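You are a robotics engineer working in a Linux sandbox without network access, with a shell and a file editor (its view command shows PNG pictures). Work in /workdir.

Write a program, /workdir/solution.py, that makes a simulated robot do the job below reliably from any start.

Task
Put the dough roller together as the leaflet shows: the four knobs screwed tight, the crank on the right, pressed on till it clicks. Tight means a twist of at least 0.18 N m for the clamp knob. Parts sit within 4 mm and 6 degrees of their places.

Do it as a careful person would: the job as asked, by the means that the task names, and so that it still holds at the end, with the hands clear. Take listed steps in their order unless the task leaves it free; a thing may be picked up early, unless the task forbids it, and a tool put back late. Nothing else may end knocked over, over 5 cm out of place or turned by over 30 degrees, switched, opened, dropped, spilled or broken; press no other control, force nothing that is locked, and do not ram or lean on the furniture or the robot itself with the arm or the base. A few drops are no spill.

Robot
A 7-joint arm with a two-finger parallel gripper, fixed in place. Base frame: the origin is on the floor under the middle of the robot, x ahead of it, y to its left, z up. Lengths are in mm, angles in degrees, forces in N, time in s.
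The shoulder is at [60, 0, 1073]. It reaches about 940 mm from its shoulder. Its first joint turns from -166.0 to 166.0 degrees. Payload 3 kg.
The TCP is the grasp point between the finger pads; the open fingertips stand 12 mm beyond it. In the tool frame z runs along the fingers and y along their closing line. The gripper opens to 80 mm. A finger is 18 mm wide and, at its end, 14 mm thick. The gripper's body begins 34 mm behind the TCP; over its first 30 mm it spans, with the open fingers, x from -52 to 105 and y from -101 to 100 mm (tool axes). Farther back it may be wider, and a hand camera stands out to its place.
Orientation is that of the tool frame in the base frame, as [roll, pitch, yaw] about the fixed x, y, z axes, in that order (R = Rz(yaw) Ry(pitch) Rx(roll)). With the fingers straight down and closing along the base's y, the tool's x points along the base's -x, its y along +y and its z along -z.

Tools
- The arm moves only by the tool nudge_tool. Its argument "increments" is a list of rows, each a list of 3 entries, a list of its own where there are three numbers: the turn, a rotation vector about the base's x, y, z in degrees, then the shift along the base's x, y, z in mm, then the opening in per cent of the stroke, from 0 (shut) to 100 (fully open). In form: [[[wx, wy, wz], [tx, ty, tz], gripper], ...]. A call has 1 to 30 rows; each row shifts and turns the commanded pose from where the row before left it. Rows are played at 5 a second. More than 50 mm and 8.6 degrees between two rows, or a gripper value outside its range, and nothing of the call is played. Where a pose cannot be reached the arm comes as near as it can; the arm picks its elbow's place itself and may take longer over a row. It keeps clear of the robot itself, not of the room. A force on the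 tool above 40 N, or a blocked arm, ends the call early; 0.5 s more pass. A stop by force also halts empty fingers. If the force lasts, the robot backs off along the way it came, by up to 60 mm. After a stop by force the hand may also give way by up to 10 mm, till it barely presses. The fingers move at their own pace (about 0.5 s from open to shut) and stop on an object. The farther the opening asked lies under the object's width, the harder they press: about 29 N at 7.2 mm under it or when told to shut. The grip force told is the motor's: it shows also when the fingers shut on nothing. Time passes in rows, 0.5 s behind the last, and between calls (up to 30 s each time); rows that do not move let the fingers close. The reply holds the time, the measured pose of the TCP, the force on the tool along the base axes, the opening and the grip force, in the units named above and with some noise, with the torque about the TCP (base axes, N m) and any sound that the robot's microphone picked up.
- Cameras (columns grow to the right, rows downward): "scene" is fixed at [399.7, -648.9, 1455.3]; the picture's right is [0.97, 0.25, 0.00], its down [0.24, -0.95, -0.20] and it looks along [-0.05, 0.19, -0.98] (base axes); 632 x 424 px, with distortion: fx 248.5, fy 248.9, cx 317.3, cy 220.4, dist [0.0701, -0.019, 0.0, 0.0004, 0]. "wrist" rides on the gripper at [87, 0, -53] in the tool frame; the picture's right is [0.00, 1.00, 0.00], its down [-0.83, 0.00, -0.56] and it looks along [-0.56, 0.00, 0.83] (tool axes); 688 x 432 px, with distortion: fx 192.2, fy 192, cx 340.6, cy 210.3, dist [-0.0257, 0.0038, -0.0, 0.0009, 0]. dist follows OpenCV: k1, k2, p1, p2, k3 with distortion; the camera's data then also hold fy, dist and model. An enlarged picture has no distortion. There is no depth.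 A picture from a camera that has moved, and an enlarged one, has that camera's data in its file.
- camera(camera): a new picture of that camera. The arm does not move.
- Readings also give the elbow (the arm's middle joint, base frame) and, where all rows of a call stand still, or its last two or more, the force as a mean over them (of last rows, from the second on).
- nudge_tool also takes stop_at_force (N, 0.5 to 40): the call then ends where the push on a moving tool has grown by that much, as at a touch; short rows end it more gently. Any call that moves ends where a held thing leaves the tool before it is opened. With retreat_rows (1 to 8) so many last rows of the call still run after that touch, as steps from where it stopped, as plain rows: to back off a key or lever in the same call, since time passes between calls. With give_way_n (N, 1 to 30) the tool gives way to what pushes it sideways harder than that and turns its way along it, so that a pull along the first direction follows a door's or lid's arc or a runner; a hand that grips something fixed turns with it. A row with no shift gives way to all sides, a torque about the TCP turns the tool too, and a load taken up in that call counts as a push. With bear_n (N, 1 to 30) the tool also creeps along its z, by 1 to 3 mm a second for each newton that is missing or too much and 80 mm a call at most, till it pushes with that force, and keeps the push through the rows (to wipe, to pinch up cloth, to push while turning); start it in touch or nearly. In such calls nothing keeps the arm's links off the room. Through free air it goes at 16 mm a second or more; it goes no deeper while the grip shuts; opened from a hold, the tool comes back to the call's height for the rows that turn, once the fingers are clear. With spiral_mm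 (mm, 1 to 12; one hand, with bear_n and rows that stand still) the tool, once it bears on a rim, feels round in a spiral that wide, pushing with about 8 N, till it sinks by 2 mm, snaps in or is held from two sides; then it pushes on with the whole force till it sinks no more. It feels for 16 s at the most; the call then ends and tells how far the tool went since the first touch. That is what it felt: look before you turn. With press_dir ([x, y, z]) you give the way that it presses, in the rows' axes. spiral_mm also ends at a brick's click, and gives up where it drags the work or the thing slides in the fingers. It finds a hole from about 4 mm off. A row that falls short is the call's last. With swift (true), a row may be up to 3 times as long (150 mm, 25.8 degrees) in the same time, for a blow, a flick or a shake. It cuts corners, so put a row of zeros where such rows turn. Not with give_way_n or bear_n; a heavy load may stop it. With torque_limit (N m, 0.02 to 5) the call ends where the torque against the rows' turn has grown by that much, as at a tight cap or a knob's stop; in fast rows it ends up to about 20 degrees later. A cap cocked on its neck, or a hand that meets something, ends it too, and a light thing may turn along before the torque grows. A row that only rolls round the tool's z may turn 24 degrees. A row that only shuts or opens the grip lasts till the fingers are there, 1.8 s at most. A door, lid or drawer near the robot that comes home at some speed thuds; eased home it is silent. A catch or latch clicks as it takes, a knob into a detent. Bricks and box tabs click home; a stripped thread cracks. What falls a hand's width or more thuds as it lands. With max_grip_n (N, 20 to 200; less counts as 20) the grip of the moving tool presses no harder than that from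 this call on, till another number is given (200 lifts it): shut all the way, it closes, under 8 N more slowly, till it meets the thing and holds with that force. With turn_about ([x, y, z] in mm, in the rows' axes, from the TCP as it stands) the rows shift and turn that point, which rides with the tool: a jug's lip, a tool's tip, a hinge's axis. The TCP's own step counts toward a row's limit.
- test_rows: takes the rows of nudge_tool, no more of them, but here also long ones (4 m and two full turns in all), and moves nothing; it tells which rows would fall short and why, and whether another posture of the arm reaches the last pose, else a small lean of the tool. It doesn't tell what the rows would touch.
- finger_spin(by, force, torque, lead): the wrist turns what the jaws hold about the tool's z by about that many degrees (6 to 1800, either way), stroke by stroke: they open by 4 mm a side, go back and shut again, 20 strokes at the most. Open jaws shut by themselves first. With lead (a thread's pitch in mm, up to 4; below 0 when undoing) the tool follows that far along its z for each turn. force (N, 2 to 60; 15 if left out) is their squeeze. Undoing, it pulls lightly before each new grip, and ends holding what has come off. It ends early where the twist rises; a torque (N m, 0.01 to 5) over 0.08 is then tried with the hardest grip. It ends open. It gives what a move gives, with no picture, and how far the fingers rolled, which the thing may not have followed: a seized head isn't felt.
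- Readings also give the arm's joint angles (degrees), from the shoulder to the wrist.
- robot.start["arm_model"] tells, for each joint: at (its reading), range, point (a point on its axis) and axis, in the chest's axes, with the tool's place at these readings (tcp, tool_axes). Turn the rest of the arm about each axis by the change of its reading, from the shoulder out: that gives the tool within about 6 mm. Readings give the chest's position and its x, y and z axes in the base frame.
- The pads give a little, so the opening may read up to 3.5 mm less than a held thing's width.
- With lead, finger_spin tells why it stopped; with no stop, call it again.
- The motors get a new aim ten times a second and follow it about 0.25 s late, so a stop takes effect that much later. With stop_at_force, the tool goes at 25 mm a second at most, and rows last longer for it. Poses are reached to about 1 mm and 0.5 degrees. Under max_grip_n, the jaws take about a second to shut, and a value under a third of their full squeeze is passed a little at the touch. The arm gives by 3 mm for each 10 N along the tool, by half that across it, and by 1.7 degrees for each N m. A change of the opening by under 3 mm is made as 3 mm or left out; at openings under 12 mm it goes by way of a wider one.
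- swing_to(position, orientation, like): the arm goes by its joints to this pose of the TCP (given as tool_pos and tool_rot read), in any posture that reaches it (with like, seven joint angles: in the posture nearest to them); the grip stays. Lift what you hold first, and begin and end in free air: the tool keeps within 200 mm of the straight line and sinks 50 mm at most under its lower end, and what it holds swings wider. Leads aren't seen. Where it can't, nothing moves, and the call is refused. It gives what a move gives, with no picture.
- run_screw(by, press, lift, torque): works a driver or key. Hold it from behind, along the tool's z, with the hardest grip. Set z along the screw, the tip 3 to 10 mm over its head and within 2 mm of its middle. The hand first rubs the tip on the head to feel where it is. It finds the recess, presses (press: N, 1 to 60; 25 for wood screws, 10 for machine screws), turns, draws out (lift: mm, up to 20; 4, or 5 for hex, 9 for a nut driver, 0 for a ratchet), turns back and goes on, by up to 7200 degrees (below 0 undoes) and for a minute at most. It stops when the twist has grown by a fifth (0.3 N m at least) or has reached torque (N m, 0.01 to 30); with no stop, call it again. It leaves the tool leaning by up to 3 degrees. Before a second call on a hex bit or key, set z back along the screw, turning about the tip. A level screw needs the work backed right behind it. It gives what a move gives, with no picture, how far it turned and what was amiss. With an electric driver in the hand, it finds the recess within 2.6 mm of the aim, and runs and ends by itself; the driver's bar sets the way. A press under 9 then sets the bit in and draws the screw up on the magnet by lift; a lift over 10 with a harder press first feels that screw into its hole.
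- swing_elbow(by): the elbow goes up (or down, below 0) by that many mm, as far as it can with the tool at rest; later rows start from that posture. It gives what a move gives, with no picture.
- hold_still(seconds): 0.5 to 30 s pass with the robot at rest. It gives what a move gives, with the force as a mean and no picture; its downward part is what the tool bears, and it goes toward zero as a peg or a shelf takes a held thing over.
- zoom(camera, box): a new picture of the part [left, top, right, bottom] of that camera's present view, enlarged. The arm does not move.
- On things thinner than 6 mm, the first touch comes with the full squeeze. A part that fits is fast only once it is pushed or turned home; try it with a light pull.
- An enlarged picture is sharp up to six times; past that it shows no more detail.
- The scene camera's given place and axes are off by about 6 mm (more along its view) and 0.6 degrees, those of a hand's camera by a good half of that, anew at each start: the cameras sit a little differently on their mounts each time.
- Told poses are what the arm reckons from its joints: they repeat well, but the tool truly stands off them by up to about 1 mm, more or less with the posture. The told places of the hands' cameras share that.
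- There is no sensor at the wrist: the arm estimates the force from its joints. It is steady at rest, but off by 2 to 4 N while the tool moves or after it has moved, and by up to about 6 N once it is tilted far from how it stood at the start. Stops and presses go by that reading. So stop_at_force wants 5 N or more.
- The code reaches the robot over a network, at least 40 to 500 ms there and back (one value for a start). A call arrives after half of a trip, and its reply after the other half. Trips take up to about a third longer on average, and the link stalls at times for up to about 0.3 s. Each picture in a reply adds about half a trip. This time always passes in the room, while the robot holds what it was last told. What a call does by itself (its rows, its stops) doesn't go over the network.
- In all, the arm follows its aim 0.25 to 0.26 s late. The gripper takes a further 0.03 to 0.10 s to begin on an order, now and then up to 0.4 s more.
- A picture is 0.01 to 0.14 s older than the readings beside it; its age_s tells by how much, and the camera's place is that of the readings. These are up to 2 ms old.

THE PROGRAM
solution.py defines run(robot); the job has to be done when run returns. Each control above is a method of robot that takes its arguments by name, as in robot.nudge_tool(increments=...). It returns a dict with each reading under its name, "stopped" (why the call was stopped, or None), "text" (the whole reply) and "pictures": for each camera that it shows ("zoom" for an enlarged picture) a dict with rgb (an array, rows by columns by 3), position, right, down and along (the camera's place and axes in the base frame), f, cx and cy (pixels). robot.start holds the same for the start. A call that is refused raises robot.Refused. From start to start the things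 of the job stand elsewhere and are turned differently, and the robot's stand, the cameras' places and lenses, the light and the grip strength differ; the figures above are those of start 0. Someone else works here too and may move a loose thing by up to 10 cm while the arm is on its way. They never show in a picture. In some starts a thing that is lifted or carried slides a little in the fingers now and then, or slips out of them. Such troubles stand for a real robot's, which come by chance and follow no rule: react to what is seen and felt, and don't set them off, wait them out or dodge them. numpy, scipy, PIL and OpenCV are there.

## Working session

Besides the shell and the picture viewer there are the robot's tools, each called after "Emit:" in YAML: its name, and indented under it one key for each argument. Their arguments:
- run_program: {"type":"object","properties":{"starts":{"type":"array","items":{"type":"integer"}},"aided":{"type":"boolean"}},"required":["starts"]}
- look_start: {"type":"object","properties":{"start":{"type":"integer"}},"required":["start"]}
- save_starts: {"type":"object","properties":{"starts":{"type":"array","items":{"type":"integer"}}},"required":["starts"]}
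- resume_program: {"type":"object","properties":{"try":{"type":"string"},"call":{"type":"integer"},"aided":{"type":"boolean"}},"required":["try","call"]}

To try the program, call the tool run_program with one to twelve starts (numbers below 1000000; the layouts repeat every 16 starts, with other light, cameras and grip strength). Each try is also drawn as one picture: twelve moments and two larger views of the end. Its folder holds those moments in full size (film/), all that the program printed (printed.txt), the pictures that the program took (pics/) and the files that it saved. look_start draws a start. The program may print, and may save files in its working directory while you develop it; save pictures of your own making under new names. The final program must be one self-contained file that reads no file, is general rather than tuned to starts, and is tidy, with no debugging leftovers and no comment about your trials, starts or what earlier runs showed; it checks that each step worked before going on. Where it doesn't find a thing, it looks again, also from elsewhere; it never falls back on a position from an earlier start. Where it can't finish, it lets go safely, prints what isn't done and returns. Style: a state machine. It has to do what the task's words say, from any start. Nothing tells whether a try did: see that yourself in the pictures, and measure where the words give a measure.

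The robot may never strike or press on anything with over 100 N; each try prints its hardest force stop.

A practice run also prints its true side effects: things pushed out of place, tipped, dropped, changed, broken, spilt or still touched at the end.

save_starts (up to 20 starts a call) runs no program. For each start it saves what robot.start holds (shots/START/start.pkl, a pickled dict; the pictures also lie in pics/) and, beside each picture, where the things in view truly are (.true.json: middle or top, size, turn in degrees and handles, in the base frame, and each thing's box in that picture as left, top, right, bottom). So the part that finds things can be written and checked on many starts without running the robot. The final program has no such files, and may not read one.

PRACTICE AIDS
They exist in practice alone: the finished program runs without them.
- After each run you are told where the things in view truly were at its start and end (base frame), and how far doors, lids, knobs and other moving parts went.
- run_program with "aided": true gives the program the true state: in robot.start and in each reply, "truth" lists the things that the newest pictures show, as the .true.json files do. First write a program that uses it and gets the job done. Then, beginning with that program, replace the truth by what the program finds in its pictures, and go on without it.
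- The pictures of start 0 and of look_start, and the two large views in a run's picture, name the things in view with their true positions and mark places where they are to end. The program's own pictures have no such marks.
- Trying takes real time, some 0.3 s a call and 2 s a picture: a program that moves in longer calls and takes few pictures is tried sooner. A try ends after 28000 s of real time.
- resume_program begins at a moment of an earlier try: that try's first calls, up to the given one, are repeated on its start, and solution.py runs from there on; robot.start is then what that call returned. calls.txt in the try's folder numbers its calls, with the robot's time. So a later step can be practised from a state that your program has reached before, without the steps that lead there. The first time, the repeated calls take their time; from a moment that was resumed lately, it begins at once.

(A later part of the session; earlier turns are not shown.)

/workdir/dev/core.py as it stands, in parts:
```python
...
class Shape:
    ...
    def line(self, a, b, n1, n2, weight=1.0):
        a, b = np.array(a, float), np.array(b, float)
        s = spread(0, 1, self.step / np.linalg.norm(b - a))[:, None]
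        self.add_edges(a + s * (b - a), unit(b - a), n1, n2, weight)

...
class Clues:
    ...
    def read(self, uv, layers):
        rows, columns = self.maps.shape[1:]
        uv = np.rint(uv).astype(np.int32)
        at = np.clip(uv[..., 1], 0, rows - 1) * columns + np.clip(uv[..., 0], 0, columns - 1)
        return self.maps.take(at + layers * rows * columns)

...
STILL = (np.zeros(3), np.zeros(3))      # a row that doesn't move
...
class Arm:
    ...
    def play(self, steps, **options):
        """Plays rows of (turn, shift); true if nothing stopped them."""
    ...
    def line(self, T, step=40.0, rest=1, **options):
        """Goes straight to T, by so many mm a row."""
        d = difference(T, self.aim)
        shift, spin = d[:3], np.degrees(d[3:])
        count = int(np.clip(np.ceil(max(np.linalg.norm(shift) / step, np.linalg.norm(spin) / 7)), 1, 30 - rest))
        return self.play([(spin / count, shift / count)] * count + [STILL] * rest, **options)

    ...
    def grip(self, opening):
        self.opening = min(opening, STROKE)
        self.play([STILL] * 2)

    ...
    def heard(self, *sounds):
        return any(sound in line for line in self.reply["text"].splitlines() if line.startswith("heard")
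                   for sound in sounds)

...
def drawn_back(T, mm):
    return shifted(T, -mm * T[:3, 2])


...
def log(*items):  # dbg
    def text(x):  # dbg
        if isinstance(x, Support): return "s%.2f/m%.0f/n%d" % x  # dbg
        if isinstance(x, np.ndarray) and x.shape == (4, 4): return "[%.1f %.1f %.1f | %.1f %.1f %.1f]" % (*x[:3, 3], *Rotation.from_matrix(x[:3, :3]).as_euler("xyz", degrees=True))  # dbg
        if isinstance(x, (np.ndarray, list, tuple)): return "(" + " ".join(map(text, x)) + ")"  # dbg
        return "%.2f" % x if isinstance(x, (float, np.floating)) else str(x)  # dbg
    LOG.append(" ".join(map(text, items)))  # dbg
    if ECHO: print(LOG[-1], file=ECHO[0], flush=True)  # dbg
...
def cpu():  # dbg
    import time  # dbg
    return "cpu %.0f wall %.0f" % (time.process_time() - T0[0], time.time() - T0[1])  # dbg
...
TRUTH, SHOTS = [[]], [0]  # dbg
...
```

```bash
cd /workdir && python3 - <<'EOF'
import glob,re
for f in sorted(glob.glob('runs/0[23]*/log.txt')):
    L=[l for l in open(f).read().split('\n') if not l.startswith('    ')]
    for i,l in enumerate(L):
        if 'slipped out' in l:
            j=max(k for k in range(i) if L[k].startswith('STATE lift')) if any(x.startswith('STATE lift') for x in L[:i]) else 0
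            print('==',f.split('/')[1],l[12:28])
            seen=[x for x in L[:j] if x.startswith('  grasp') or 'route' in x][-1:]
            for x in seen+[x for x in L[j:i] if x.startswith(('STATE','  route','  HEARD'))]+[x for x in L[i:] if x.startswith('STATE recover')][:1]+[x for x in L[i:] if x.startswith(('  seen '+l[12:16],'  examined'))][:1]: print('   ',re.sub(r' cpu.*| \| .*','',x)[:70])
EOF
grep -h "spun 0\|spun None" runs/039*/log.txt runs/032*/log.txt | grep None | head -8
```

```text
== 021_start16 crank has slippe
      route up 0.00 down 0.00 to [217.8 -696.3 829.6
    STATE lift 1373.80
    STATE recover 1376.50
      seen crank [251.4 -762.4 760.2
== 021_start16 crank has slippe
      route up 0.00 down 0.00 to [222.1 -697.3 828.0
    STATE lift 1403.50
    STATE carry 1406.40
      route up 111.63 down 130.00 to [618.1 -493.2 804.7
      HEARD heard: thud
    STATE recover 1409.00
      seen crank [110.6 -701.1 751.4
== 021_start16 crank has slippe
      route up 0.00 down 0.00 to [165.0 -667.7 829.5
    STATE lift 1439.30
    STATE carry 1442.20
      route up 111.36 down 130.00 to [619.9 -493.5 806.0
      HEARD heard: thud
    STATE recover 1445.00
      seen crank [60.2 -703.6 751.8
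== 026_start19 tall block has s
      route up 0.00 down 0.00 to [773.8 -218.8 846.6
    STATE lift 158.60
    STATE recover 161.20
      seen tall block [701.0 -295.5 769.0
== 032_start24 crank has slippe
      route up 0.00 down 0.00 to [536.0 637.1 831.9
    STATE lift 1379.70
    STATE recover 1381.50
      seen crank [594.3 687.7 752.2
== 032_start30 tall block has s
      route up 0.00 down 0.00 to [530.0 276.0 850.9
    STATE lift 149.10
    STATE recover 150.60
      seen tall block [568.9 237.0 769.1
== 039_start33 tall block has s
      route up 39.18 down 80.29 to [388.2 594.0 843.3
    STATE lift 240.40
    STATE carry 243.80
      route up 93.09 down 0.00 to [234.8 403.2 962.0
      HEARD heard: thud
    STATE recover 249.10
      seen tall block [356.9 571.5 769.4
== 039_start39 tall block has s
      route up 3.92 down 71.85 to [420.7 -604.8 851.5
    STATE lift 234.60
    STATE carry 237.80
      route up 85.15 down 0.00 to [574.1 -361.1 962.0
      HEARD heard: thud
    STATE recover 240.00
      seen tall block [415.8 -602.2 769.1
== 039_start39 crank has slippe
      route up 24.57 down 102.99 to [322.2 -764.3 824.8
    STATE lift 1394.10
    STATE carry 1397.30
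    STATE put_down 1397.30
      route up 94.12 down 130.86 to [408.3 -653.4 801.6
    STATE recover 1408.60
      seen crank [359.2 -611.9 760.2
== 039_start39 crank has slippe
      route up 14.70 down 94.20 to [420.5 -647.0 829.1
    STATE lift 1449.40
    STATE carry 1452.60
      route up 127.26 down 25.00 to [580.1 -265.7 942.2
      HEARD heard: thud
    STATE recover 1456.80
      seen crank [404.5 -583.0 760.1
```

```bash
cd /workdir && grep -h "  spun\|STATE tighten" runs/039*/log.txt runs/032*/log.txt | sed 's/the twist at the wrist rose to the torque asked for/TW/; s/STATE tighten.*/\n/' | awk '{if ($1=="spun") printf "%s/%s/%s  ", $2,$5,$6; else if (NF==0) printf "\n"}' | grep -v '^$' | awk 'NF!=3 || NR<4'
```

```text
1160.00/2.59)/None  620.00/1.29)/TW  2.00/1.19)/TW  
950.00/4.29)/None  861.00/3.49)/TW  1.00/3.69)/TW  
1100.00/2.49)/None  682.00/0.79)/TW  60.00/0.99)/TW  
950.00/3.48)/None  840.00/0.78)/TW  90.00/0.78)/None  1.00/0.48)/TW  1.00/0.38)/TW  
980.00/3.53)/None  815.00/0.23)/TW  90.00/0.03)/None  2.00/-0.17)/TW  0.00/-0.17)/TW  
1070.00/3.87)/None  723.00/1.37)/TW  90.00/1.27)/None  1.00/1.17)/TW  1.00/1.07)/TW  
940.00/4.39)/None  856.00/2.09)/TW  90.00/1.99)/None  2.00/2.09)/TW  44.00/2.19)/TW  
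1150.00/3.30)/None  634.00/1.70)/TW  90.00/1.70)/None  1.00/2.20)/TW  2.00/2.30)/TW  
1100.00/3.18)/None  686.00/1.38)/TW  90.00/1.68)/None  406.00/2.38)/TW  2.00/2.38)/TW  
1010.00/3.48)/None  779.00/1.78)/TW  90.00/1.88)/None  1.00/1.98)/TW  1.00/2.08)/TW  
```

```bash
cd /workdir && grep -A12 -m1 "STATE tighten" runs/039_start37/log.txt | cut -c1-120; cat > dev/x4.py <<'EOF'
def experiment(job):
    arm = job.arm
    top = arm.aim
    def yaw():
        arm.robot.camera(camera="wrist")
        p = drawn_back(top, -45)[:3, 3]
        k = min((x for x in TRUTH[0] if x["name"] == "clamp knob"), key=lambda x: np.linalg.norm(p - x["centre"]))
        return k["yaw"]
    def steps(sign, n, tag, size=1.0, limit=0.5):
        out = []
        for i in range(n):
            arm.play([(sign * size * Z, 0 * Z), STILL, STILL])
            out.append("%.2f%s" % (arm.reply["wrist_torque"][2], "@%.1f" % yaw() if tag != "air" and i % 2 else ""))
            if abs(arm.reply["wrist_torque"][2]) > limit: break
        print(tag, sign, " ".join(out), arm.heard("crack"))
    steps(-1, 6, "air"); steps(1, 6, "air")
    arm.line(drawn_back(top, -45), step=10.0, stop_at_force=9)
    print("before", yaw()); arm.grip(0); print("gripped", yaw(), arm.width, arm.reply["wrist_torque"])
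    steps(-1, 10, "tighten", 0.5, 0.3)
    arm.grip(34); arm.grip(0); print("regripped", yaw(), arm.reply["wrist_torque"])
    steps(1, 30, "undo", 0.5)
    steps(1, 10, "undo", 3)
    steps(-1, 44, "redo", 2, 0.45)
    arm.grip(34); arm.line(drawn_back(arm.aim, 45))
EOF
```

```text
STATE tighten 464.70 cpu 54 wall 692
    call 309
  spun 1040.00 (-0.07 -0.21 3.08) None
  spun 763.00 (-0.47 -1.01 1.08) the twist at the wrist rose to the torque asked for
  spun 1.00 (0.03 0.09 1.28) the twist at the wrist rose to the torque asked for
STATE check 609.80 cpu 54 wall 1030
    call 316
  route up 25.10 down 0.00 to [648.4 140.0 1016.5 | 180.0 -25.0 -84.8]
  route up 0.00 down 0.00 to [657.4 41.2 1043.0 | 180.0 15.0 -84.8]
  frame s0.93/m406/n2 (-0.75 0.19 -0.05) err(-0.5 1.0 0.3) (0.93 0.64 0.75)
  examined knob s0.84/m100/n2 (0.07 0.08 0.60) 0.21 err(-0.5 0.2 0.4)
    shot 53 check
    shot 54 check
```

```bash
cd /workdir; ls; cat build.py; wc -l src/*.py; cat dev/x4.py
```

```text
build.py
dev
mont.py
pics
runs
shots
solution.py
src
start0
"""build.py [-|--final|experiment.py|--resume RUN CALL [experiment.py|parts]]: concatenates src/*.py into dev/core.py and solution.py"""
import sys,glob
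core=''.join(open(f).read() for f in sorted(glob.glob('/workdir/src/[a-z]_*.py')))
open('/workdir/dev/core.py','w').write(core)
a=sys.argv[1:]
if a==['--final']:
    open('/workdir/solution.py','w').write('\n'.join(l for l in core.split('\n') if not l.endswith('# dbg')).rstrip()+'\n')
elif a[:1]==['--resume']:
    x=a[3] if len(a)>3 else ''
    open('/workdir/solution.py','w').write(core+'\nRESUME=(%r,%s)\nSTOP=%s\n'%(a[1],a[2],[int(x)] if x.isdigit() else [])+(open(x).read() if x.endswith('.py') else '')+open('/workdir/dev/resume_tail.py').read())
elif a!=['-']:
    open('/workdir/solution.py','w').write(open(a[0]).read() if a else core)
   272 src/a_geometry.py
   299 src/b_parts.py
   183 src/c_vision.py
   137 src/d_search.py
   208 src/e_arm.py
   197 src/f_scene.py
   221 src/g_plan.py
   169 src/h_pilot.py
   474 src/i_job.py
    66 src/z_debug.py
  2226 total
def experiment(job):
    arm = job.arm
    top = arm.aim
    def yaw():
        arm.robot.camera(camera="wrist")
        p = drawn_back(top, -45)[:3, 3]
        k = min((x for x in TRUTH[0] if x["name"] == "clamp knob"), key=lambda x: np.linalg.norm(p - x["centre"]))
        return k["yaw"]
    def steps(sign, n, tag, size=1.0, limit=0.5):
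        out = []
        for i in range(n):
            arm.play([(sign * size * Z, 0 * Z), STILL, STILL])
            out.append("%.2f%s" % (arm.reply["wrist_torque"][2], "@%.1f" % yaw() if tag != "air" and i % 2 else ""))
            if abs(arm.reply["wrist_torque"][2]) > limit: break
        print(tag, sign, " ".join(out), arm.heard("crack"))
    steps(-1, 6, "air"); steps(1, 6, "air")
    arm.line(drawn_back(top, -45), step=10.0, stop_at_force=9)
    print("before", yaw()); arm.grip(0); print("gripped", yaw(), arm.width, arm.reply["wrist_torque"])
    steps(-1, 10, "tighten", 0.5, 0.3)
    arm.grip(34); arm.grip(0); print("regripped", yaw(), arm.reply["wrist_torque"])
    steps(1, 30, "undo", 0.5)
    steps(1, 10, "undo", 3)
    steps(-1, 44, "redo", 2, 0.45)
    arm.grip(34); arm.line(drawn_back(arm.aim, 45))
```

```bash
cd /workdir; python3 build.py --final; cp solution.py /workdir/dev/final_v1.py; python3 build.py --resume 039_start37 316 dev/x4.py; cat dev/resume_tail.py; sed -n 310,320p runs/039_start37/calls.txt | cut -c1-200
```

```text
def unpack(x):
    shapes = {s.name: s for s in (FRAME, DRIVE, PLAIN, TALL, TOP, KNOB, CRANK, BOARD, LEAFLET, CRADLE)}
    if isinstance(x, tuple) and len(x) and isinstance(x[0], str):
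        if x[0] == "THING": return Thing(shapes[x[1]], x[2])
        if x[0] == "SHAPE": return shapes[x[1]]
        if x[0] == "INS": return Insertion(*(list(x[1:]) + [None])[:3])
        if x[0] == "GRASP": return Grasp(Grip(*x[1]), x[2])
    if isinstance(x, list): return [unpack(y) for y in x]
    if isinstance(x, dict): return {shapes[k]: unpack(v) for k, v in x.items()}
    return x


def restore(robot):
    import pickle
    f = open("/workdir/runs/%s/states.pkl" % RESUME[0], "rb"); best = None
    while True:
        try: item = pickle.load(f)
        except EOFError: break
        if item[0] == RESUME[1]: best = item
    _, name, d = best
    CALLS[0] = RESUME[1]
    arm = Arm.__new__(Arm); arm.robot = robot
    vars(arm).update({k: unpack(v) for k, v in d["arm"].items()})
    arm.lens = robot.camera(camera="wrist")["pictures"]["wrist"]; arm.wait(0.5)
    scene = Scene(None, None); vars(scene).update({k: unpack(v) for k, v in d["scene"].items()})
    pilot = Pilot(arm, scene); vars(pilot).update({k: unpack(v) for k, v in d["pilot"].items()})
    real = Arm.__init__; Arm.__init__ = lambda s, r: None
    job = Job(robot); Arm.__init__ = real
    vars(job).update({k: unpack(v) for k, v in d["job"].items()})
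    job.arm, job.scene, job.pilot, job.plan, job.views = arm, scene, pilot, pilot.plan, []
    return job, getattr(job, name)


def resumed(robot):
    job, state = restore(robot)
    if "experiment" in globals(): return experiment(job)
    job.find_frame, first = state, job.find_frame
    if STOP:
        plain_step = job.next_step
        def next_step():
            STOP[0] -= 1
            return plain_step() if STOP[0] > 0 else None
        job.next_step = next_step
    job.run()


def run(robot, wrap=run):
    wrap(robot, resumed)
310 465.7 s nudge_tool
311 528.2 s finger_spin
312 529.2 s nudge_tool
313 596.1 s finger_spin
314 597.1 s nudge_tool
315 608.6 s finger_spin
316 609.8 s nudge_tool
317 610.6 s nudge_tool
318 612.0 s swing_to
319 613.0 s nudge_tool
320 613.1 s zoom
```

Emit:
resume_program:
  try: "039_start37"
  call: 316
  aided: true

```text
start 37: the program ran to its end; ended at 716 s after 118 calls; force stops 0; side effects: none; picture: runs/040_start37/film.png
truly, at the start (base frame, mm): roller frame middle [620.0, -31.0, 812.0], turned -97.0 degrees; drive roller middle [595.0, 193.0, 768.0], turned -82.0 degrees; plain roller middle [574.0, 271.0, 768.0], turned -82.0 degrees; tall bearing block middle [697.0, -266.0, 769.0], turned -95.0 degrees; top bearing block middle [556.0, -296.0, 758.0], turned -82.0 degrees; tall bearing block middle [658.0, -377.0, 769.0], turned 33.0 degrees; top bearing block middle [618.0, -267.0, 758.0], turned -176.0 degrees; clamp knob middle [509.0, -350.0, 758.0], turned 2.0 degrees; clamp knob middle [515.0, -440.0, 758.0], turned -90.0 degrees; clamp knob middle [573.0, -386.0, 758.0], turned -90.0 degrees; clamp knob middle [625.0, -454.0, 758.0], turned 33.0 degrees; crank middle [720.0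, -444.0, 756.0], turned -121.0 degrees; parts board middle [610.0, -360.0, 751.0], turned -90.0 degrees
truly, at the end (base frame, mm): roller frame middle [620.0, -31.0, 812.0], turned -97.0 degrees; drive roller middle [619.0, -40.0, 815.0], turned 173.0 degrees; plain roller middle [619.0, -31.0, 857.0], turned 173.0 degrees; tall bearing block middle [609.0, -118.0, 836.0], turned -97.0 degrees; top bearing block middle [630.0, 57.0, 867.0], turned -96.0 degrees; tall bearing block middle [630.0, 57.0, 836.0], turned -97.0 degrees; top bearing block middle [609.0, -118.0, 867.0], turned -96.0 degrees; clamp knob middle [509.0, -350.0, 758.0], turned 2.0 degrees; clamp knob middle [657.0, 54.0, 887.0], turned -97.0 degrees; clamp knob middle [573.0, -386.0, 758.0], turned -90.0 degrees; clamp knob middle [625.0, -454.0, 758.0], turned 33.0 degrees; crank middle [720.0, -444.0, 756.0], turned -121.0 degrees; roller cradle middle [590.0, 232.0, 747.0], turned -82.0 degrees; leaflet middle [978.0, -89.0, 873.0], turned -90.0 degrees
air -1 0.00 -0.06 -0.13 -0.05 0.08 0.07 False
air 1 0.05 -0.07 0.08 0.14 0.13 0.17 False
before -96.0
gripped -96.0 23.8 [-0.24, 0.11, 0.11]
tighten -1 0.61 False
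regripped -96.0 [-0.36, -0.12, 0.25]
undo 1 0.08 0.24@-96.0 0.24 -0.03@-96.0 0.01 -0.10@-95.0 -0.09 0.16@-94.0 0.12 0.02@-93.0 0.18 0.11@-93.0 -0.02 0.05@-92.0 0.09 0.05@-91.0 0.03 -0.02@-90.0 0.03 0.01@-89.0 0.09 0.03@-88.0 0.08 0.01@-87.0 -0.01 0.02@-86.0 0.05 -0.02@-85.0 -0.06 -0.04@-84.0 False
undo 1 0.02 0.09@-78.0 0.17 0.09@-72.0 0.14 0.10@-66.0 0.21 0.20@-60.0 0.22 0.10@-54.0 False
redo -1 0.29 -0.06@-58.0 0.08 0.18@-61.0 0.22 0.17@-65.0 0.12 0.05@-69.0 0.05 0.15@-73.0 0.29 -0.01@-77.0 0.05 0.16@-81.0 0.14 0.28@-84.0 0.24 0.18@-88.0 0.26 0.36@-92.0 0.17 0.43@-95.0 0.59 False
cpu 1 wall 996
```

```bash
cd /workdir; python3 build.py --final; sed -n 1,575p solution.py
```

```text
import contextlib
import functools
import itertools
from collections import Counter, namedtuple

import cv2
import numpy as np
from scipy.spatial.transform import Rotation

# --------------------------------------------------------------------------
# Poses (4 x 4 matrices; mm and degrees)
# --------------------------------------------------------------------------

X, Y, Z = np.eye(3)


def unit(v):
    return np.asarray(v, float) / np.linalg.norm(v)


def turn(axis, degrees):
    return Rotation.from_rotvec(np.asarray(axis, float) * degrees, degrees=True).as_matrix()


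def rotvec(R):
    return Rotation.from_matrix(R).as_rotvec(degrees=True)


def pose(p=(0, 0, 0), R=np.eye(3)):
    T = np.eye(4)
    T[:3, :3], T[:3, 3] = R, p
    return T


def inv(T):
    return pose(-T[:3, :3].T @ T[:3, 3], T[:3, :3].T)


def apply(T, P):
    return np.asarray(P, float) @ T[:3, :3].T + T[:3, 3]


def shifted(T, d):
    return pose(T[:3, 3] + d, T[:3, :3])


def heading(v):
    return np.degrees(np.arctan2(v[1], v[0]))


def angle_between(a, b):
    return np.degrees(np.arccos(np.clip(unit(a) @ unit(b), -1, 1)))


def apart(A, B):
    """How far two poses differ, in mm and in degrees."""
    cosine = ((A[:3, :3] * B[:3, :3]).sum() - 1) / 2
    return np.linalg.norm(A[:3, 3] - B[:3, 3]), np.degrees(np.arccos(np.clip(cosine, -1, 1)))


def across(v):
    """A direction square to v."""
    return unit(np.cross(v, np.eye(3)[np.argmin(np.abs(v))]))


def about(point, R):
    """The move that turns by R about a point."""
    return pose(point - R @ point, R)


def ring(count):
    a = (np.arange(count) + 0.5) * 2 * np.pi / count
    return np.cos(a)[:, None], np.sin(a)[:, None]


def spread(lo, hi, step):
    count = max(1, int(round(abs(hi - lo) / step)))
    return lo + (np.arange(count) + 0.5) * (hi - lo) / count


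# --------------------------------------------------------------------------
# Shapes: solids to hide and bump into, edges to fit, skin to match in colour
# --------------------------------------------------------------------------

Thing = namedtuple("Thing", "shape pose")


class Shape:
    def __init__(self, name, step=3.0, colour=None, lift=10.0, berth=0.0):
        self.name, self.step, self.berth = name, step, berth        # berth: how far to keep off its solids
        self.colour, self.lift = colour, lift       # its main colour, and about how high over its origin that is
        self.boxes, self.cylinders, self.flanks = [], [], []
        self.rests, self.twins = [], []     # the ways in which it can lie; moves that leave it looking alike
        self.phases = [np.eye(4)]           # turns about its z to try, if it has a pattern all round
        self.edges = np.zeros((0, 14))      # point, tangent, two face normals, weight, group
        self.skin = np.zeros((0, 8))        # point, normal, colour, area

    def add_edges(self, P, T, n1, n2, weight):
        rows = np.zeros((len(P), 14))
        rows[:, :3], rows[:, 3:6], rows[:, 6:9], rows[:, 9:12], rows[:, 12] = P, T, n1, n2, weight
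        rows[:, 13] = self.edges[-1, 13] + 1 if len(self.edges) else 0
        self.edges = np.vstack([self.edges, rows])

    def add_skin(self, P, N, colour, area):
        rows = np.zeros((len(P), 8))
        rows[:, :3], rows[:, 3:6], rows[:, 6], rows[:, 7] = P, N, -1 if colour is None else colour, area / len(P)
        self.skin = np.vstack([self.skin, rows])

    def line(self, a, b, n1, n2, weight=1.0):
        a, b = np.array(a, float), np.array(b, float)
        s = spread(0, 1, self.step / np.linalg.norm(b - a))[:, None]
        self.add_edges(a + s * (b - a), unit(b - a), n1, n2, weight)

    def circle(self, centre, normal, radius, weight=1.0, rim=False, step=None):
        """A circle on a face; a rim is also seen from the side."""
        u = np.roll(np.abs(normal), 1)
        v = np.cross(normal, u)
        c, s = ring(int(2 * np.pi * radius / (step or self.step)) + 4)
        out = c * u + s * v
        self.add_edges(centre + radius * out, c * v - s * u, normal, out if rim else normal, weight)

    def box(self, lo, hi, colour=None, weight=1.0, foot=None):
        """A box; foot is the weight of its lowest edges if they differ."""
        ends = np.array([lo, hi], float)
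        self.boxes.append(ends)
        for k, (i, j) in enumerate(((1, 2), (2, 0), (0, 1))):
            for a, b in itertools.product((0, 1), repeat=2):
                pts = ends.copy()
                pts[:, i], pts[:, j] = ends[a, i], ends[b, j]
                w = foot if foot is not None and pts[1, 2] == ends[0, 2] else weight
                if w:
                    self.line(*pts, np.eye(3)[i] * (2 * a - 1), np.eye(3)[j] * (2 * b - 1), w)
            grid = np.array(list(itertools.product(spread(*ends[:, i], 2 * self.step),
                                                   spread(*ends[:, j], 2 * self.step))))
            for side in (0, 1):
                P = np.zeros((len(grid), 3))
                P[:, k], P[:, [i, j]] = ends[side, k], grid
                self.add_skin(P, np.eye(3)[k] * (2 * side - 1), colour, np.prod((ends[1] - ends[0])[[i, j]]))

    def cylinder(self, a, b, radius, colour=None, weight=1.0, rims=(1.0, 1.0)):
        """A cylinder from a to b along one of the axes."""
        a, b = np.array(a, float), np.array(b, float)
        axis = unit(b - a)
        self.cylinders.append((a, b, radius))
        if weight:
            self.flanks.append((a, b, radius, weight))
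        u = np.roll(np.abs(axis), 1)
        c, s = ring(max(6, int(np.pi * radius / self.step)))
        out = c * u + s * np.cross(axis, u)
        length = np.linalg.norm(b - a)
        steps, radii = spread(0, length, 2 * self.step), spread(0, radius, 2 * self.step)
        for t in steps:
            self.add_skin(a + t * axis + radius * out, out, colour, 2 * np.pi * radius * length / len(steps))
        for end, normal, w in ((a, -axis, rims[0]), (b, axis, rims[1])):
            for r in radii:
                self.add_skin(end + r * out, normal, colour, 2 * np.pi * r * radius / len(radii))
            if w:
                self.circle(end, normal, radius, w, rim=True)

    def cut(self, centre, axis, radius):
        """Takes the edges and the skin away where a round groove or hole runs."""
        def outside(P):
            return np.linalg.norm(np.cross(P[:, :3] - centre, axis), axis=1) > radius
        self.edges = self.edges[outside(self.edges)]
        self.skin[~outside(self.skin), 6] = -1

    def outline(self, eye):
        """Edge points that face the eye: points, tangents, weights, outward normals, groups."""
        E = self.edges
        look = eye - E[:, :3]
        look /= np.linalg.norm(look, axis=1)[:, None]
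        f1, f2 = (look * E[:, 6:9]).sum(1), (look * E[:, 9:12]).sum(1)
        border = (f1 > 0.03) != (f2 > 0.03)
        out = np.where(border[:, None], E[:, 6:9] + E[:, 9:12], 0)
        rounded = np.abs((E[:, 6:9] * E[:, 9:12]).sum(1) - 0.7) < 0.1      # such an edge shows only as a border
        seen = border | ((f1 > 0.03) & ~rounded)
        rows = [np.c_[E[:, :6], E[:, 12] * np.where(border, 1, 0.7), out, E[:, 13]][seen]]
        for k, (a, b, radius, weight) in enumerate(self.flanks):
            axis = unit(b - a)
            d = eye - a - axis * ((eye - a) @ axis)
            far = np.linalg.norm(d)
            if far > 1.3 * radius:
                c = radius / far
                s = spread(0, 1, self.step / np.linalg.norm(b - a))[:, None]
                for side in (-1, 1):
                    n = (c * d + side * np.sqrt(1 - c * c) * np.cross(axis, d)) / far
                    rest = np.r_[axis, weight, n, -1 - k]
                    rows.append(np.c_[a + s * (b - a) + radius * n, np.tile(rest, (len(s), 1))])
        return np.vstack(rows)

    def hides(self, eye, P, grow):
        """Which points lie in or behind the solids, these grown by so much."""
        D = P - eye
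        D = np.where(np.abs(D) < 1e-9, 1e-9, D)
        hidden = np.zeros(len(P), bool)
        for lo, hi in self.boxes:
            t0, t1 = (lo - grow - eye) / D, (hi + grow - eye) / D
            near, far = np.minimum(t0, t1).max(1), np.maximum(t0, t1).min(1)
            hidden |= (near < far) & (near < 1) & (far > 0)
        for a, b, radius in self.cylinders:
            length = np.linalg.norm(b - a)
            axis = (b - a) / length
            e0, de = (eye - a) @ axis, D @ axis
            t0, t1 = (-grow - e0) / de, (length + grow - e0) / de
            o, d = eye - a - e0 * axis, D - de[:, None] * axis
            dd, od = (d * d).sum(1) + 1e-9, d @ o
            disc = od * od - dd * (o @ o - (radius + grow) ** 2)
            root = np.sqrt(np.maximum(disc, 0))
            near = np.maximum(np.minimum(t0, t1), (-od - root) / dd)
            far = np.minimum(np.maximum(t0, t1), (-od + root) / dd)
            hidden |= (disc > 0) & (near < far) & (near < 1) & (far > 0)
        return hidden

    def distance(self, P):
        """How far each point is from the solids; below zero inside."""
        best = np.full(len(P), np.inf)
        gaps = [np.maximum(lo - P, P - hi) for lo, hi in self.boxes]
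        for a, b, radius in self.cylinders:
            length = np.linalg.norm(b - a)
            along = (P - a) @ (b - a) / length
            across = np.sqrt(np.maximum(((P - a) ** 2).sum(1) - along ** 2, 0))
            gaps.append(np.c_[across - radius, np.maximum(-along, along - length)])
        for g in gaps:
            best = np.minimum(best, np.linalg.norm(np.maximum(g, 0), axis=1) + np.minimum(g.max(1), 0))
        return best - self.berth

    def probe(self):
        """Points all over it, for telling how near it comes to something."""
        box_corners = [c for box in self.boxes for c in itertools.product(*box.T)]
        return np.vstack([self.skin[:, :3], self.edges[:, :3], np.reshape(box_corners, (-1, 3))])

    def bounds(self):
        return np.array([self.probe.min(0) - self.berth, self.probe.max(0) + self.berth])

    def radius(self):
        return np.linalg.norm(self.bounds[1] - self.bounds[0]) / 2


def middle(thing):
    return apply(thing.pose, thing.shape.bounds.mean(0))


def corners(thing):
    return apply(thing.pose, list(itertools.product(*thing.shape.bounds.T)))


def lowest(thing):
    return (thing.shape.probe @ thing.pose[2, :3]).min() + thing.pose[2, 3]


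def gap(thing, others, far):
    """How near a thing comes to the others, or far if that is less; below zero where they overlap."""
    centre = middle(thing)
    for other in others:
        if np.linalg.norm(centre - middle(other)) < thing.shape.radius + other.shape.radius + far:
            for a, b in ((thing, other), (other, thing)):
                P = apply(inv(b.pose) @ a.pose, a.shape.probe)
                P = P[((P > b.shape.bounds[0] - far) & (P < b.shape.bounds[1] + far)).all(1)]
                if len(P):
                    far = min(far, b.shape.distance(P).min())
    return far


def overlap(a, b, depth=4.0):
    """Whether one of two things reaches that deep into the other."""
    def inside(a, b):
        P = a.shape.skin[:, :3] - depth * a.shape.skin[:, 3:6]
        return b.shape.distance(apply(inv(b.pose) @ a.pose, P)).min() < 0
    return gap(a, [b], 1.0) < 1.0 and (inside(a, b) or inside(b, a))


# --------------------------------------------------------------------------
# The dough roller's parts and the things around them
# --------------------------------------------------------------------------

RED, PINK, NOT_RED, CREAM, BLACK, STEEL, WOOD, BRASS, MIRROR, EDGE = range(10)

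WALL_X, STUD_Y = 88.0, 27.0         # the studs stand at +-WALL_X, +-STUD_Y in the frame
SHAFT_Z, STUD_TOP = 74.5, 144.0     # heights over the frame's foot
TALL_H, TOP_H, KNOB_H = 42.0, 20.0, 20.0
BOARD_H, KNOB_LOBES = 8.0, 12
COLLAR_X, SHAFT_END = 103.0, 117.0  # along the drive roller, from its middle
CRANK_THROW, HUB_LENGTH = 56.0, 20.3


def rest_on(shape, R, height, yaws):
    """Notes a way in which the shape can lie: its axes, its origin's height and the headings that differ."""
    shape.rests.append((R, height, yaws))


def make_frame():
    """Origin under its middle, the label at -y, so that its right side is +x."""
    s = Shape("frame", 4.0, RED)
    s.box((-109.8, -69.8, 2), (109.8, 69.8, 18.3), RED, weight=0.4, foot=0.15)
    for x in (-WALL_X, WALL_X):
        s.box((x - 7.9, -37.8, 21.2), (x + 7.9, 37.8, SHAFT_Z), RED, foot=0.4)
        s.cut((x, 0, SHAFT_Z), X, 7.0)
        for y in (-STUD_Y, STUD_Y):
            s.cylinder((x, y, SHAFT_Z), (x, y, STUD_TOP - 1), 3.87, weight=0.3, rims=(0, 0))
            s.circle(np.array([x, y, STUD_TOP]), Z, 3.0, step=1.2)
    s.skin = s.skin[~((np.abs(s.skin[:, 0]) < 63) & (np.abs(s.skin[:, 1] + 54) < 11) & (s.skin[:, 5] > 0))]
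    for y in (-58.5, -49.5):
        s.add_skin(np.c_[spread(-58, 58, 4.0), np.full((29, 2), (y, 21.3))], Z, NOT_RED, 1200.0)
    corners = [(-60.2, -61.3, 21.3), (60.2, -61.3, 21.3), (60.2, -46.8, 21.3), (-60.2, -46.8, 21.3)]
    for k in range(4):
        s.line(corners[k - 1], corners[k], Z, Z, 2.0)
    rest_on(s, np.eye(3), 0, range(0, 360, 12))
    return s


def make_machine(parts, yaw):
    """The frame and the parts on it as one shape to search for, headed about so."""
    s = make_frame()
    for shape, T in parts:
        s.boxes += [np.sort(apply(T, box), axis=0) for box in shape.boxes]
        s.cylinders += [(apply(T, a), apply(T, b), radius) for a, b, radius in shape.cylinders]
        P, N, rest = np.hsplit(shape.skin, (3, 6))
        s.skin = np.vstack([s.skin, np.c_[apply(T, P), N @ T[:3, :3].T, rest]])
    s.rests = [(turn(Z, yaw), 0, range(-48, 49, 12))]
    return s


def make_roller(name, drive):
    """Along x; the drive roller has its collar and its long end at +x."""
    s = Shape(name, 3.0, STEEL)
    s.cylinder((-76, 0, 0), (76, 0, 0), 20.0, STEEL, rims=(0, 0))
    cos, sin = ring(44)
    out, along = cos * Y + sin * Z, cos * Z - sin * Y
    for side in (-X, X):        # the two edges of each chamfer
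        s.add_edges(76 * side + 20 * out, along, out, (out + 2 * side) / np.sqrt(5), 2.0)
        s.add_edges(78 * side + 18 * out, along, side, (2 * out + side) / np.sqrt(5), 2.0)
    s.cylinder((-98.4, 0, 0), (-78, 0, 0), 6.0, STEEL, weight=0.4, rims=(2.0, 0))
    if drive:
        s.cylinder((78, 0, 0), (99.2, 0, 0), 6.0, STEEL, weight=0.4, rims=(0, 0))
        s.cylinder((99.2, 0, 0), (COLLAR_X, 0, 0), 9.6, BRASS, rims=(2.0, 2.0))
        s.cylinder((COLLAR_X, 0, 0), (SHAFT_END - 0.8, 0, 0), 6.0, STEEL, weight=0.4, rims=(0, 2.0))
    else:
        s.cylinder((78, 0, 0), (98.4, 0, 0), 6.0, STEEL, weight=0.4, rims=(0, 2.0))
    rest_on(s, np.eye(3), 23, range(0, 360 if drive else 180, 10))
    s.twins = [pose(R=turn(Z, 180))] if drive else []
    return s


def make_block(name, height, colour, grooves):
    """Origin in its middle, its length along y; grooves tells on which of its z faces they run."""
    s, h = Shape(name, 2.0, colour), height / 2 - 0.1
    s.box((-7.9, -37.85, -h), (7.9, 37.85, h), colour)
    for side in grooves:
        s.cut((0, 0, side * h), X, 7.0)
        a = np.radians(spread(0, 180, 22.5))[:, None]
        for face in (-1, 1):
            s.line((-7.9, face * 6.5, side * h), (7.9, face * 6.5, side * h), side * Z, side * Z, 0.7)
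            s.add_edges(face * 7.9 * X + side * h * Z + 6.4 * (np.cos(a) * Y - side * np.sin(a) * Z),
                        np.sin(a) * Y + side * np.cos(a) * Z, face * X, face * X, 1.0)
    for y in (-STUD_Y, STUD_Y):
        on_face = np.abs(s.skin[:, 5]) > 0.5
        s.skin[on_face & (np.hypot(s.skin[:, 0], s.skin[:, 1] - y) < 5.8), 6] = -1
        for side in (-1, 1):
            s.circle(np.array([0, y, side * h]), side * Z, 4.6, 1.5, step=1.8)
    rest_on(s, np.eye(3), height / 2, range(0, 180, 12))
    rest_on(s, turn(Y, 90), 8, range(0, 360 // len(grooves), 12))
    rest_on(s, turn(X, 90), 38, range(0, 360 // len(grooves), 15))
    if len(grooves) == 1:
        rest_on(s, turn(Y, 180), height / 2, range(0, 180, 12))
        s.twins = [pose(R=turn(Y, 180))]
    return s


def make_knob():
    """Origin in its middle; the threaded hole opens towards -z."""
    s = Shape("knob", 1.6, BLACK)
    s.cylinder((0, 0, -4.5), (0, 0, 8.2), 12.2, BLACK, weight=0.3, rims=(0, 0))
    s.cylinder((0, 0, -10), (0, 0, -4.5), 8.05, BLACK, weight=0.3, rims=(1.0, 0))
    s.circle(-10 * Z, -Z, 4.2)
    s.flanks[0] = (*s.flanks[0][:2], 12.65, 0.3)
    cos, sin = ring(5 * KNOB_LOBES)
    phase, out = KNOB_LOBES * np.arctan2(sin, cos), cos * X + sin * Y
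    radius = 12.35 + 0.47 * np.cos(phase)
    along = radius * np.cross(Z, out) - 0.47 * KNOB_LOBES * np.sin(phase) * out
    along /= np.linalg.norm(along, axis=1)[:, None]
    side = np.cross(along, Z)
    s.add_edges(0.9 * radius * out + 10.05 * Z, along, Z, side, 0.8)
    s.add_edges(radius * out + 8.2 * Z, along, (side + Z) / np.sqrt(2), side, 0.6)
    s.add_edges(radius * out - 4.5 * Z, along, -Z, side, 0.6)
    rest_on(s, np.eye(3), KNOB_H / 2, [0])
    rest_on(s, turn(Y, 180), KNOB_H / 2, [0])
    rest_on(s, turn(Y, 90), 12.5, range(0, 360, 20))
    s.twins = [pose(R=turn(Y, 180))]
    s.phases = [pose(R=turn(Z, third * 120 / KNOB_LOBES)) for third in (0, -1, 1)]
    return s


def make_crank():
    """Origin in the socket's mouth, z along hub and handle, x along the arm."""
    s = Shape("crank", 2.0, STEEL)
    s.cylinder((0, 0, 0), (0, 0, HUB_LENGTH), 12.0, STEEL)
    s.circle(np.zeros(3), -Z, 7.0, 0.5)
    s.box((11, -7.3, 14.2), (63.7, 7.3, 19.0), MIRROR)
    s.cylinder((CRANK_THROW, 0, 30), (CRANK_THROW, 0, 68), 9.95, WOOD, rims=(0, 0))
    s.cylinder((CRANK_THROW, 0, 68), (CRANK_THROW, 0, 70.5), 8.6, WOOD, weight=0, rims=(0, 0.6))
    s.cylinder((CRANK_THROW, 0, 19), (CRANK_THROW, 0, 30), 8.0, WOOD, weight=0, rims=(0, 0))
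    rest_on(s, np.eye(3), 4, range(0, 360, 15))
    for side in (-90, 90):
        rest_on(s, turn(X, side), 12, range(0, 360, 12))
    s.twins = [about(10 * Z, turn(axis, angle)) for axis in (X, Z) for angle in (-11, 11)]
    return s


def make_board():
    """The parts board with the peg and the rest for the crank."""
    s = Shape("board", 6.0, WOOD)
    s.box((-105, -125, 0), (105, 125, BOARD_H - 0.5), WOOD, foot=0.3)
    s.step = 1.5
    s.cylinder((75, 30, BOARD_H), (75, 30, 20), 5.0, rims=(0, 1.0))
    s.box((63, 80, BOARD_H), (87, 92, 22), foot=0)
    rest_on(s, np.eye(3), 0, range(0, 360, 10))
    s.twins = [pose(R=turn(Z, 180))]
    return s


def make_slab(name, lo, hi):
    s = Shape(name, 12.0)
    s.box(lo, hi)
    return s


def make_leaflet():
    """A sheet with three rows of red drawings that leans back on a stand; origin under its lowest row."""
    s = Shape("leaflet", 12.0, RED, lift=27.0, berth=35.0)
    foot, up, normal = np.array([0, -14.0, 3]), turn(X, -30) @ Z, turn(X, -30) @ -Y

    def on_sheet(across, along):
        return np.array([foot + u * X + w * up for u in across for w in along])

    border = on_sheet((-210, 210), (0, 297))[[0, 1, 3, 2]]
    for k in range(4):
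        s.line(border[k - 1], border[k], normal, normal)
    for u, w in itertools.product((-136, 0, 136), (27, 115, 203)):
        drawing = on_sheet(u + np.array([-16, 0, 16]), (w - 4, w + 4))
        s.add_skin(drawing, normal, RED if (u, w) == (0, 27) else PINK, 1500.0)
        s.add_skin(on_sheet((u - 62, u + 62), (w, w + 30)), normal, NOT_RED, 500.0)
        s.add_skin(on_sheet((u - 20, u + 20), [w + 64]), normal, NOT_RED, 500.0)
    s.boxes = [np.array([(-209, y + 11, z - 16), (209, 166, z + 16)]) for _, y, z in on_sheet([0], spread(0, 297, 37))]
    rest_on(s, np.eye(3), 0, range(0, 360, 10))
    return s


@functools.lru_cache(None)
def make_hand(opening, whole=False):
    """The gripper in the tool frame; whole adds the camera and the arm's last link."""
    s, y = Shape("hand"), opening / 2
    for lo, hi in (((-9, y, -9), (9, y + 14.5, 12)), ((-10, y + 5, -24), (10, y + 22, -9)),
                   ((-10.5, y, -34), (10.5, y + 26.5, -24))):
        s.boxes += [np.array([lo, hi]), np.array([hi, lo]) * (1, -1, 1)]
    s.boxes += [((-20, -102, -55), (20, 102, -34)), ((-27, -104, -80), (27, 104, -55)),
                ((-32, -104, -145), (32, 104, -80)), ((-54, -24, -92), (-25, 24, -47))]
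    if whole:
        s.boxes += [((68, -14, -85), (108, 14, -45)), ((20, -14, -105), (85, 14, -60)),
                    ((-48, -48, -290), (48, 48, -105))]
    s.boxes = [np.sort(np.array(b, float), axis=0) for b in s.boxes]
    return s


def make_forearm():
    """Origin in the wrist's middle, y along the wrist's axis, z away from the elbow; it bulges to one side."""
    s = Shape("forearm", 20.0, berth=6.0)
    s.cylinder((0, -56, 0), (0, 120, 0), 54.0)
    s.cylinder((0, 120, 0), (0, 132, 0), 38.0)
    s.box((-38, 20, -200), (38, 114, -40))
    s.cylinder((0, 0, -330), (0, 0, -170), 60.0)
    return s


FRAME = make_frame()
DRIVE, PLAIN = make_roller("drive roller", True), make_roller("plain roller", False)
TALL = make_block("tall block", TALL_H, CREAM, (-1, 1))
TOP = make_block("top block", TOP_H, RED, (-1,))
KNOB, CRANK = make_knob(), make_crank()
BOARD, LEAFLET = make_board(), make_leaflet()
CRADLE = make_slab("cradle", (-135, -90, 0), (135, 90, BOARD_H - 1))
FOREARM = make_forearm()
ROLLERS = (DRIVE, PLAIN)


# --------------------------------------------------------------------------
# How the parts go together, and how they can be held and put down
# --------------------------------------------------------------------------

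# seats: where its origin ends, in the frame's axes; turns: the ways round that fit; way: the way out of the seat;
# mouth: how far out it comes free; stop: how far out a straight push ends; early: how far out it may be let go;
# twist: how far it is screwed on before it is let go.
Joint = namedtuple("Joint", "seats turns way mouth stop early twist", defaults=(0, 0, 0))


def rolls(axis, first=np.eye(3), step=15):
    return [turn(axis, angle) @ first for angle in range(0, 360, step)]


def on_walls(height, ys=(0,)):
    return [np.array([x, y, height]) for x in (-WALL_X, WALL_X) for y in ys]


UPPER_SHAFT_Z = SHAFT_Z + TALL_H
STUD_FREE = STUD_TOP - UPPER_SHAFT_Z - TOP_H
JOINTS = {      # in the leaflet's order
    DRIVE: Joint([SHAFT_Z * Z], rolls(X), Z, 22.0),
    TALL: Joint(on_walls(SHAFT_Z + TALL_H / 2), [np.eye(3), turn(X, 180), turn(Y, 180), turn(Z, 180)],
                Z, STUD_TOP - SHAFT_Z, early=36),
    PLAIN: Joint([UPPER_SHAFT_Z * Z], rolls(X) + rolls(X, turn(Z, 180)), Z, 22.0),
    TOP: Joint(on_walls(UPPER_SHAFT_Z + TOP_H / 2), [np.eye(3), turn(Z, 180)], Z, STUD_FREE + TOP_H, early=19),
    KNOB: Joint(on_walls(UPPER_SHAFT_Z + TOP_H + KNOB_H / 2, (-STUD_Y, STUD_Y)), rolls(Z),
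                Z, STUD_FREE, stop=STUD_FREE - 0.8, twist=60),
    CRANK: Joint([np.array([COLLAR_X, 0, SHAFT_Z])], rolls(X, turn(Y, 90)), X, SHAFT_END - COLLAR_X)}

# How a part may be let go on the table, the best first: an axis of it, its angle to the vertical, the slack.
STANDS = {DRIVE: [(X, 90, 6)], PLAIN: [(X, 90, 6)],
          TALL: [(Z, 0, 10), (Z, 180, 10), (X, 0, 25), (X, 180, 25), (Y, 0, 4), (Y, 180, 4)],
          TOP: [(Z, 0, 20), (X, 0, 25), (X, 180, 25), (Z, 180, 20), (Y, 0, 4), (Y, 180, 4)],
          KNOB: [(Z, 0, 22), (Z, 90, 16), (Z, 180, 25)],
          CRANK: [(Y, 0, 16), (Y, 180, 16)]}

Grip = namedtuple("Grip", "tool width cost")      # the tool's pose in the part's axes


def grip_at(point, closing, approach, width, cost):
    return [Grip(pose(point, np.c_[np.cross(y, approach), y, approach]), width, cost) for y in (closing, -closing)]


def flat_grips(centre, size, axis, cost):
    """Grips on two opposite faces of a box, from all sides and to several depths."""
    grips, closing = [], np.eye(3)[axis]
    for angle in range(0, 360, 15):
        approach = turn(closing, angle) @ across(closing)
        edge = (np.array(size) / 2 / (np.abs(approach) + 1e-9)).min()
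        for depth, extra in ((7, 0.1), (4, 0), (1, 0.6), (-2, 1.3)):
            grips += grip_at(centre - (edge - depth) * approach, closing, approach, size[axis], cost + extra)
    return grips


def round_grips(centre, axis, width, leans, backs, cost, step=15):
    """Grips across a cylinder; leans maps the angles towards its axis to their cost, backs the TCP's distances."""
    grips = []
    for angle in np.arange(0, 360, step):
        square = turn(axis, angle) @ across(axis)
        for (lean, a), (back, b) in itertools.product(leans.items(), backs.items()):
            approach = square * np.cos(np.radians(lean)) + axis * np.sin(np.radians(lean))
            grips += grip_at(centre - back * approach, np.cross(axis, square), approach, width, cost + a + b)
    return grips


@functools.lru_cache(None)
def grips_of(shape):
    if shape in ROLLERS:
        leans = {a: abs(a) / 40 for a in np.arange(-30, 31, 7.5)}
        return [grip for x in (0, -15, 15)
                for grip in round_grips(x * X, X, 40, leans, {2: 0, 6: 0.6}, abs(x) / 12, 7.5)]
    if shape is KNOB:
        return round_grips(2 * Z, Z, 25.5, {a: 0 for a in range(-90, 91, 15)}, {4: 0, 7: 0.6}, 0, 22.5)
    if shape is CRANK:
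        leans, backs = {a: abs(a) / 60 for a in range(-90, 46, 15)}, {3: 0, 6: 0.6, 8: 1.8}
        return ([grip for z in (34, 40, 47, 54, 61)
                 for grip in round_grips(CRANK_THROW * X + z * Z, Z, 20, leans, backs, abs(z - 40) / 20)]
                + flat_grips(CRANK_THROW * X + 42.4 * Z, (16, 16, 56.3), 2, 1.0)
                + flat_grips(29 * X + 16.6 * Z, (8, 14.6, 4.8), 2, 1.5)
                + flat_grips(HUB_LENGTH / 2 * Z, (18, 18, HUB_LENGTH), 2, 2.0))
    height = TALL_H if shape is TALL else TOP_H
    return (flat_grips(0 * Y, (16, 76, height), 0, 0) + flat_grips(0 * Y, (16, 76, height), 1, 0.5)
            + [grip for y in (-14, 14) for axis in (0, 2) for grip in flat_grips(y * Y, (16, 48, height), axis, 1.0)])


# --------------------------------------------------------------------------
# Pictures, and fitting shapes to the edges in them
```

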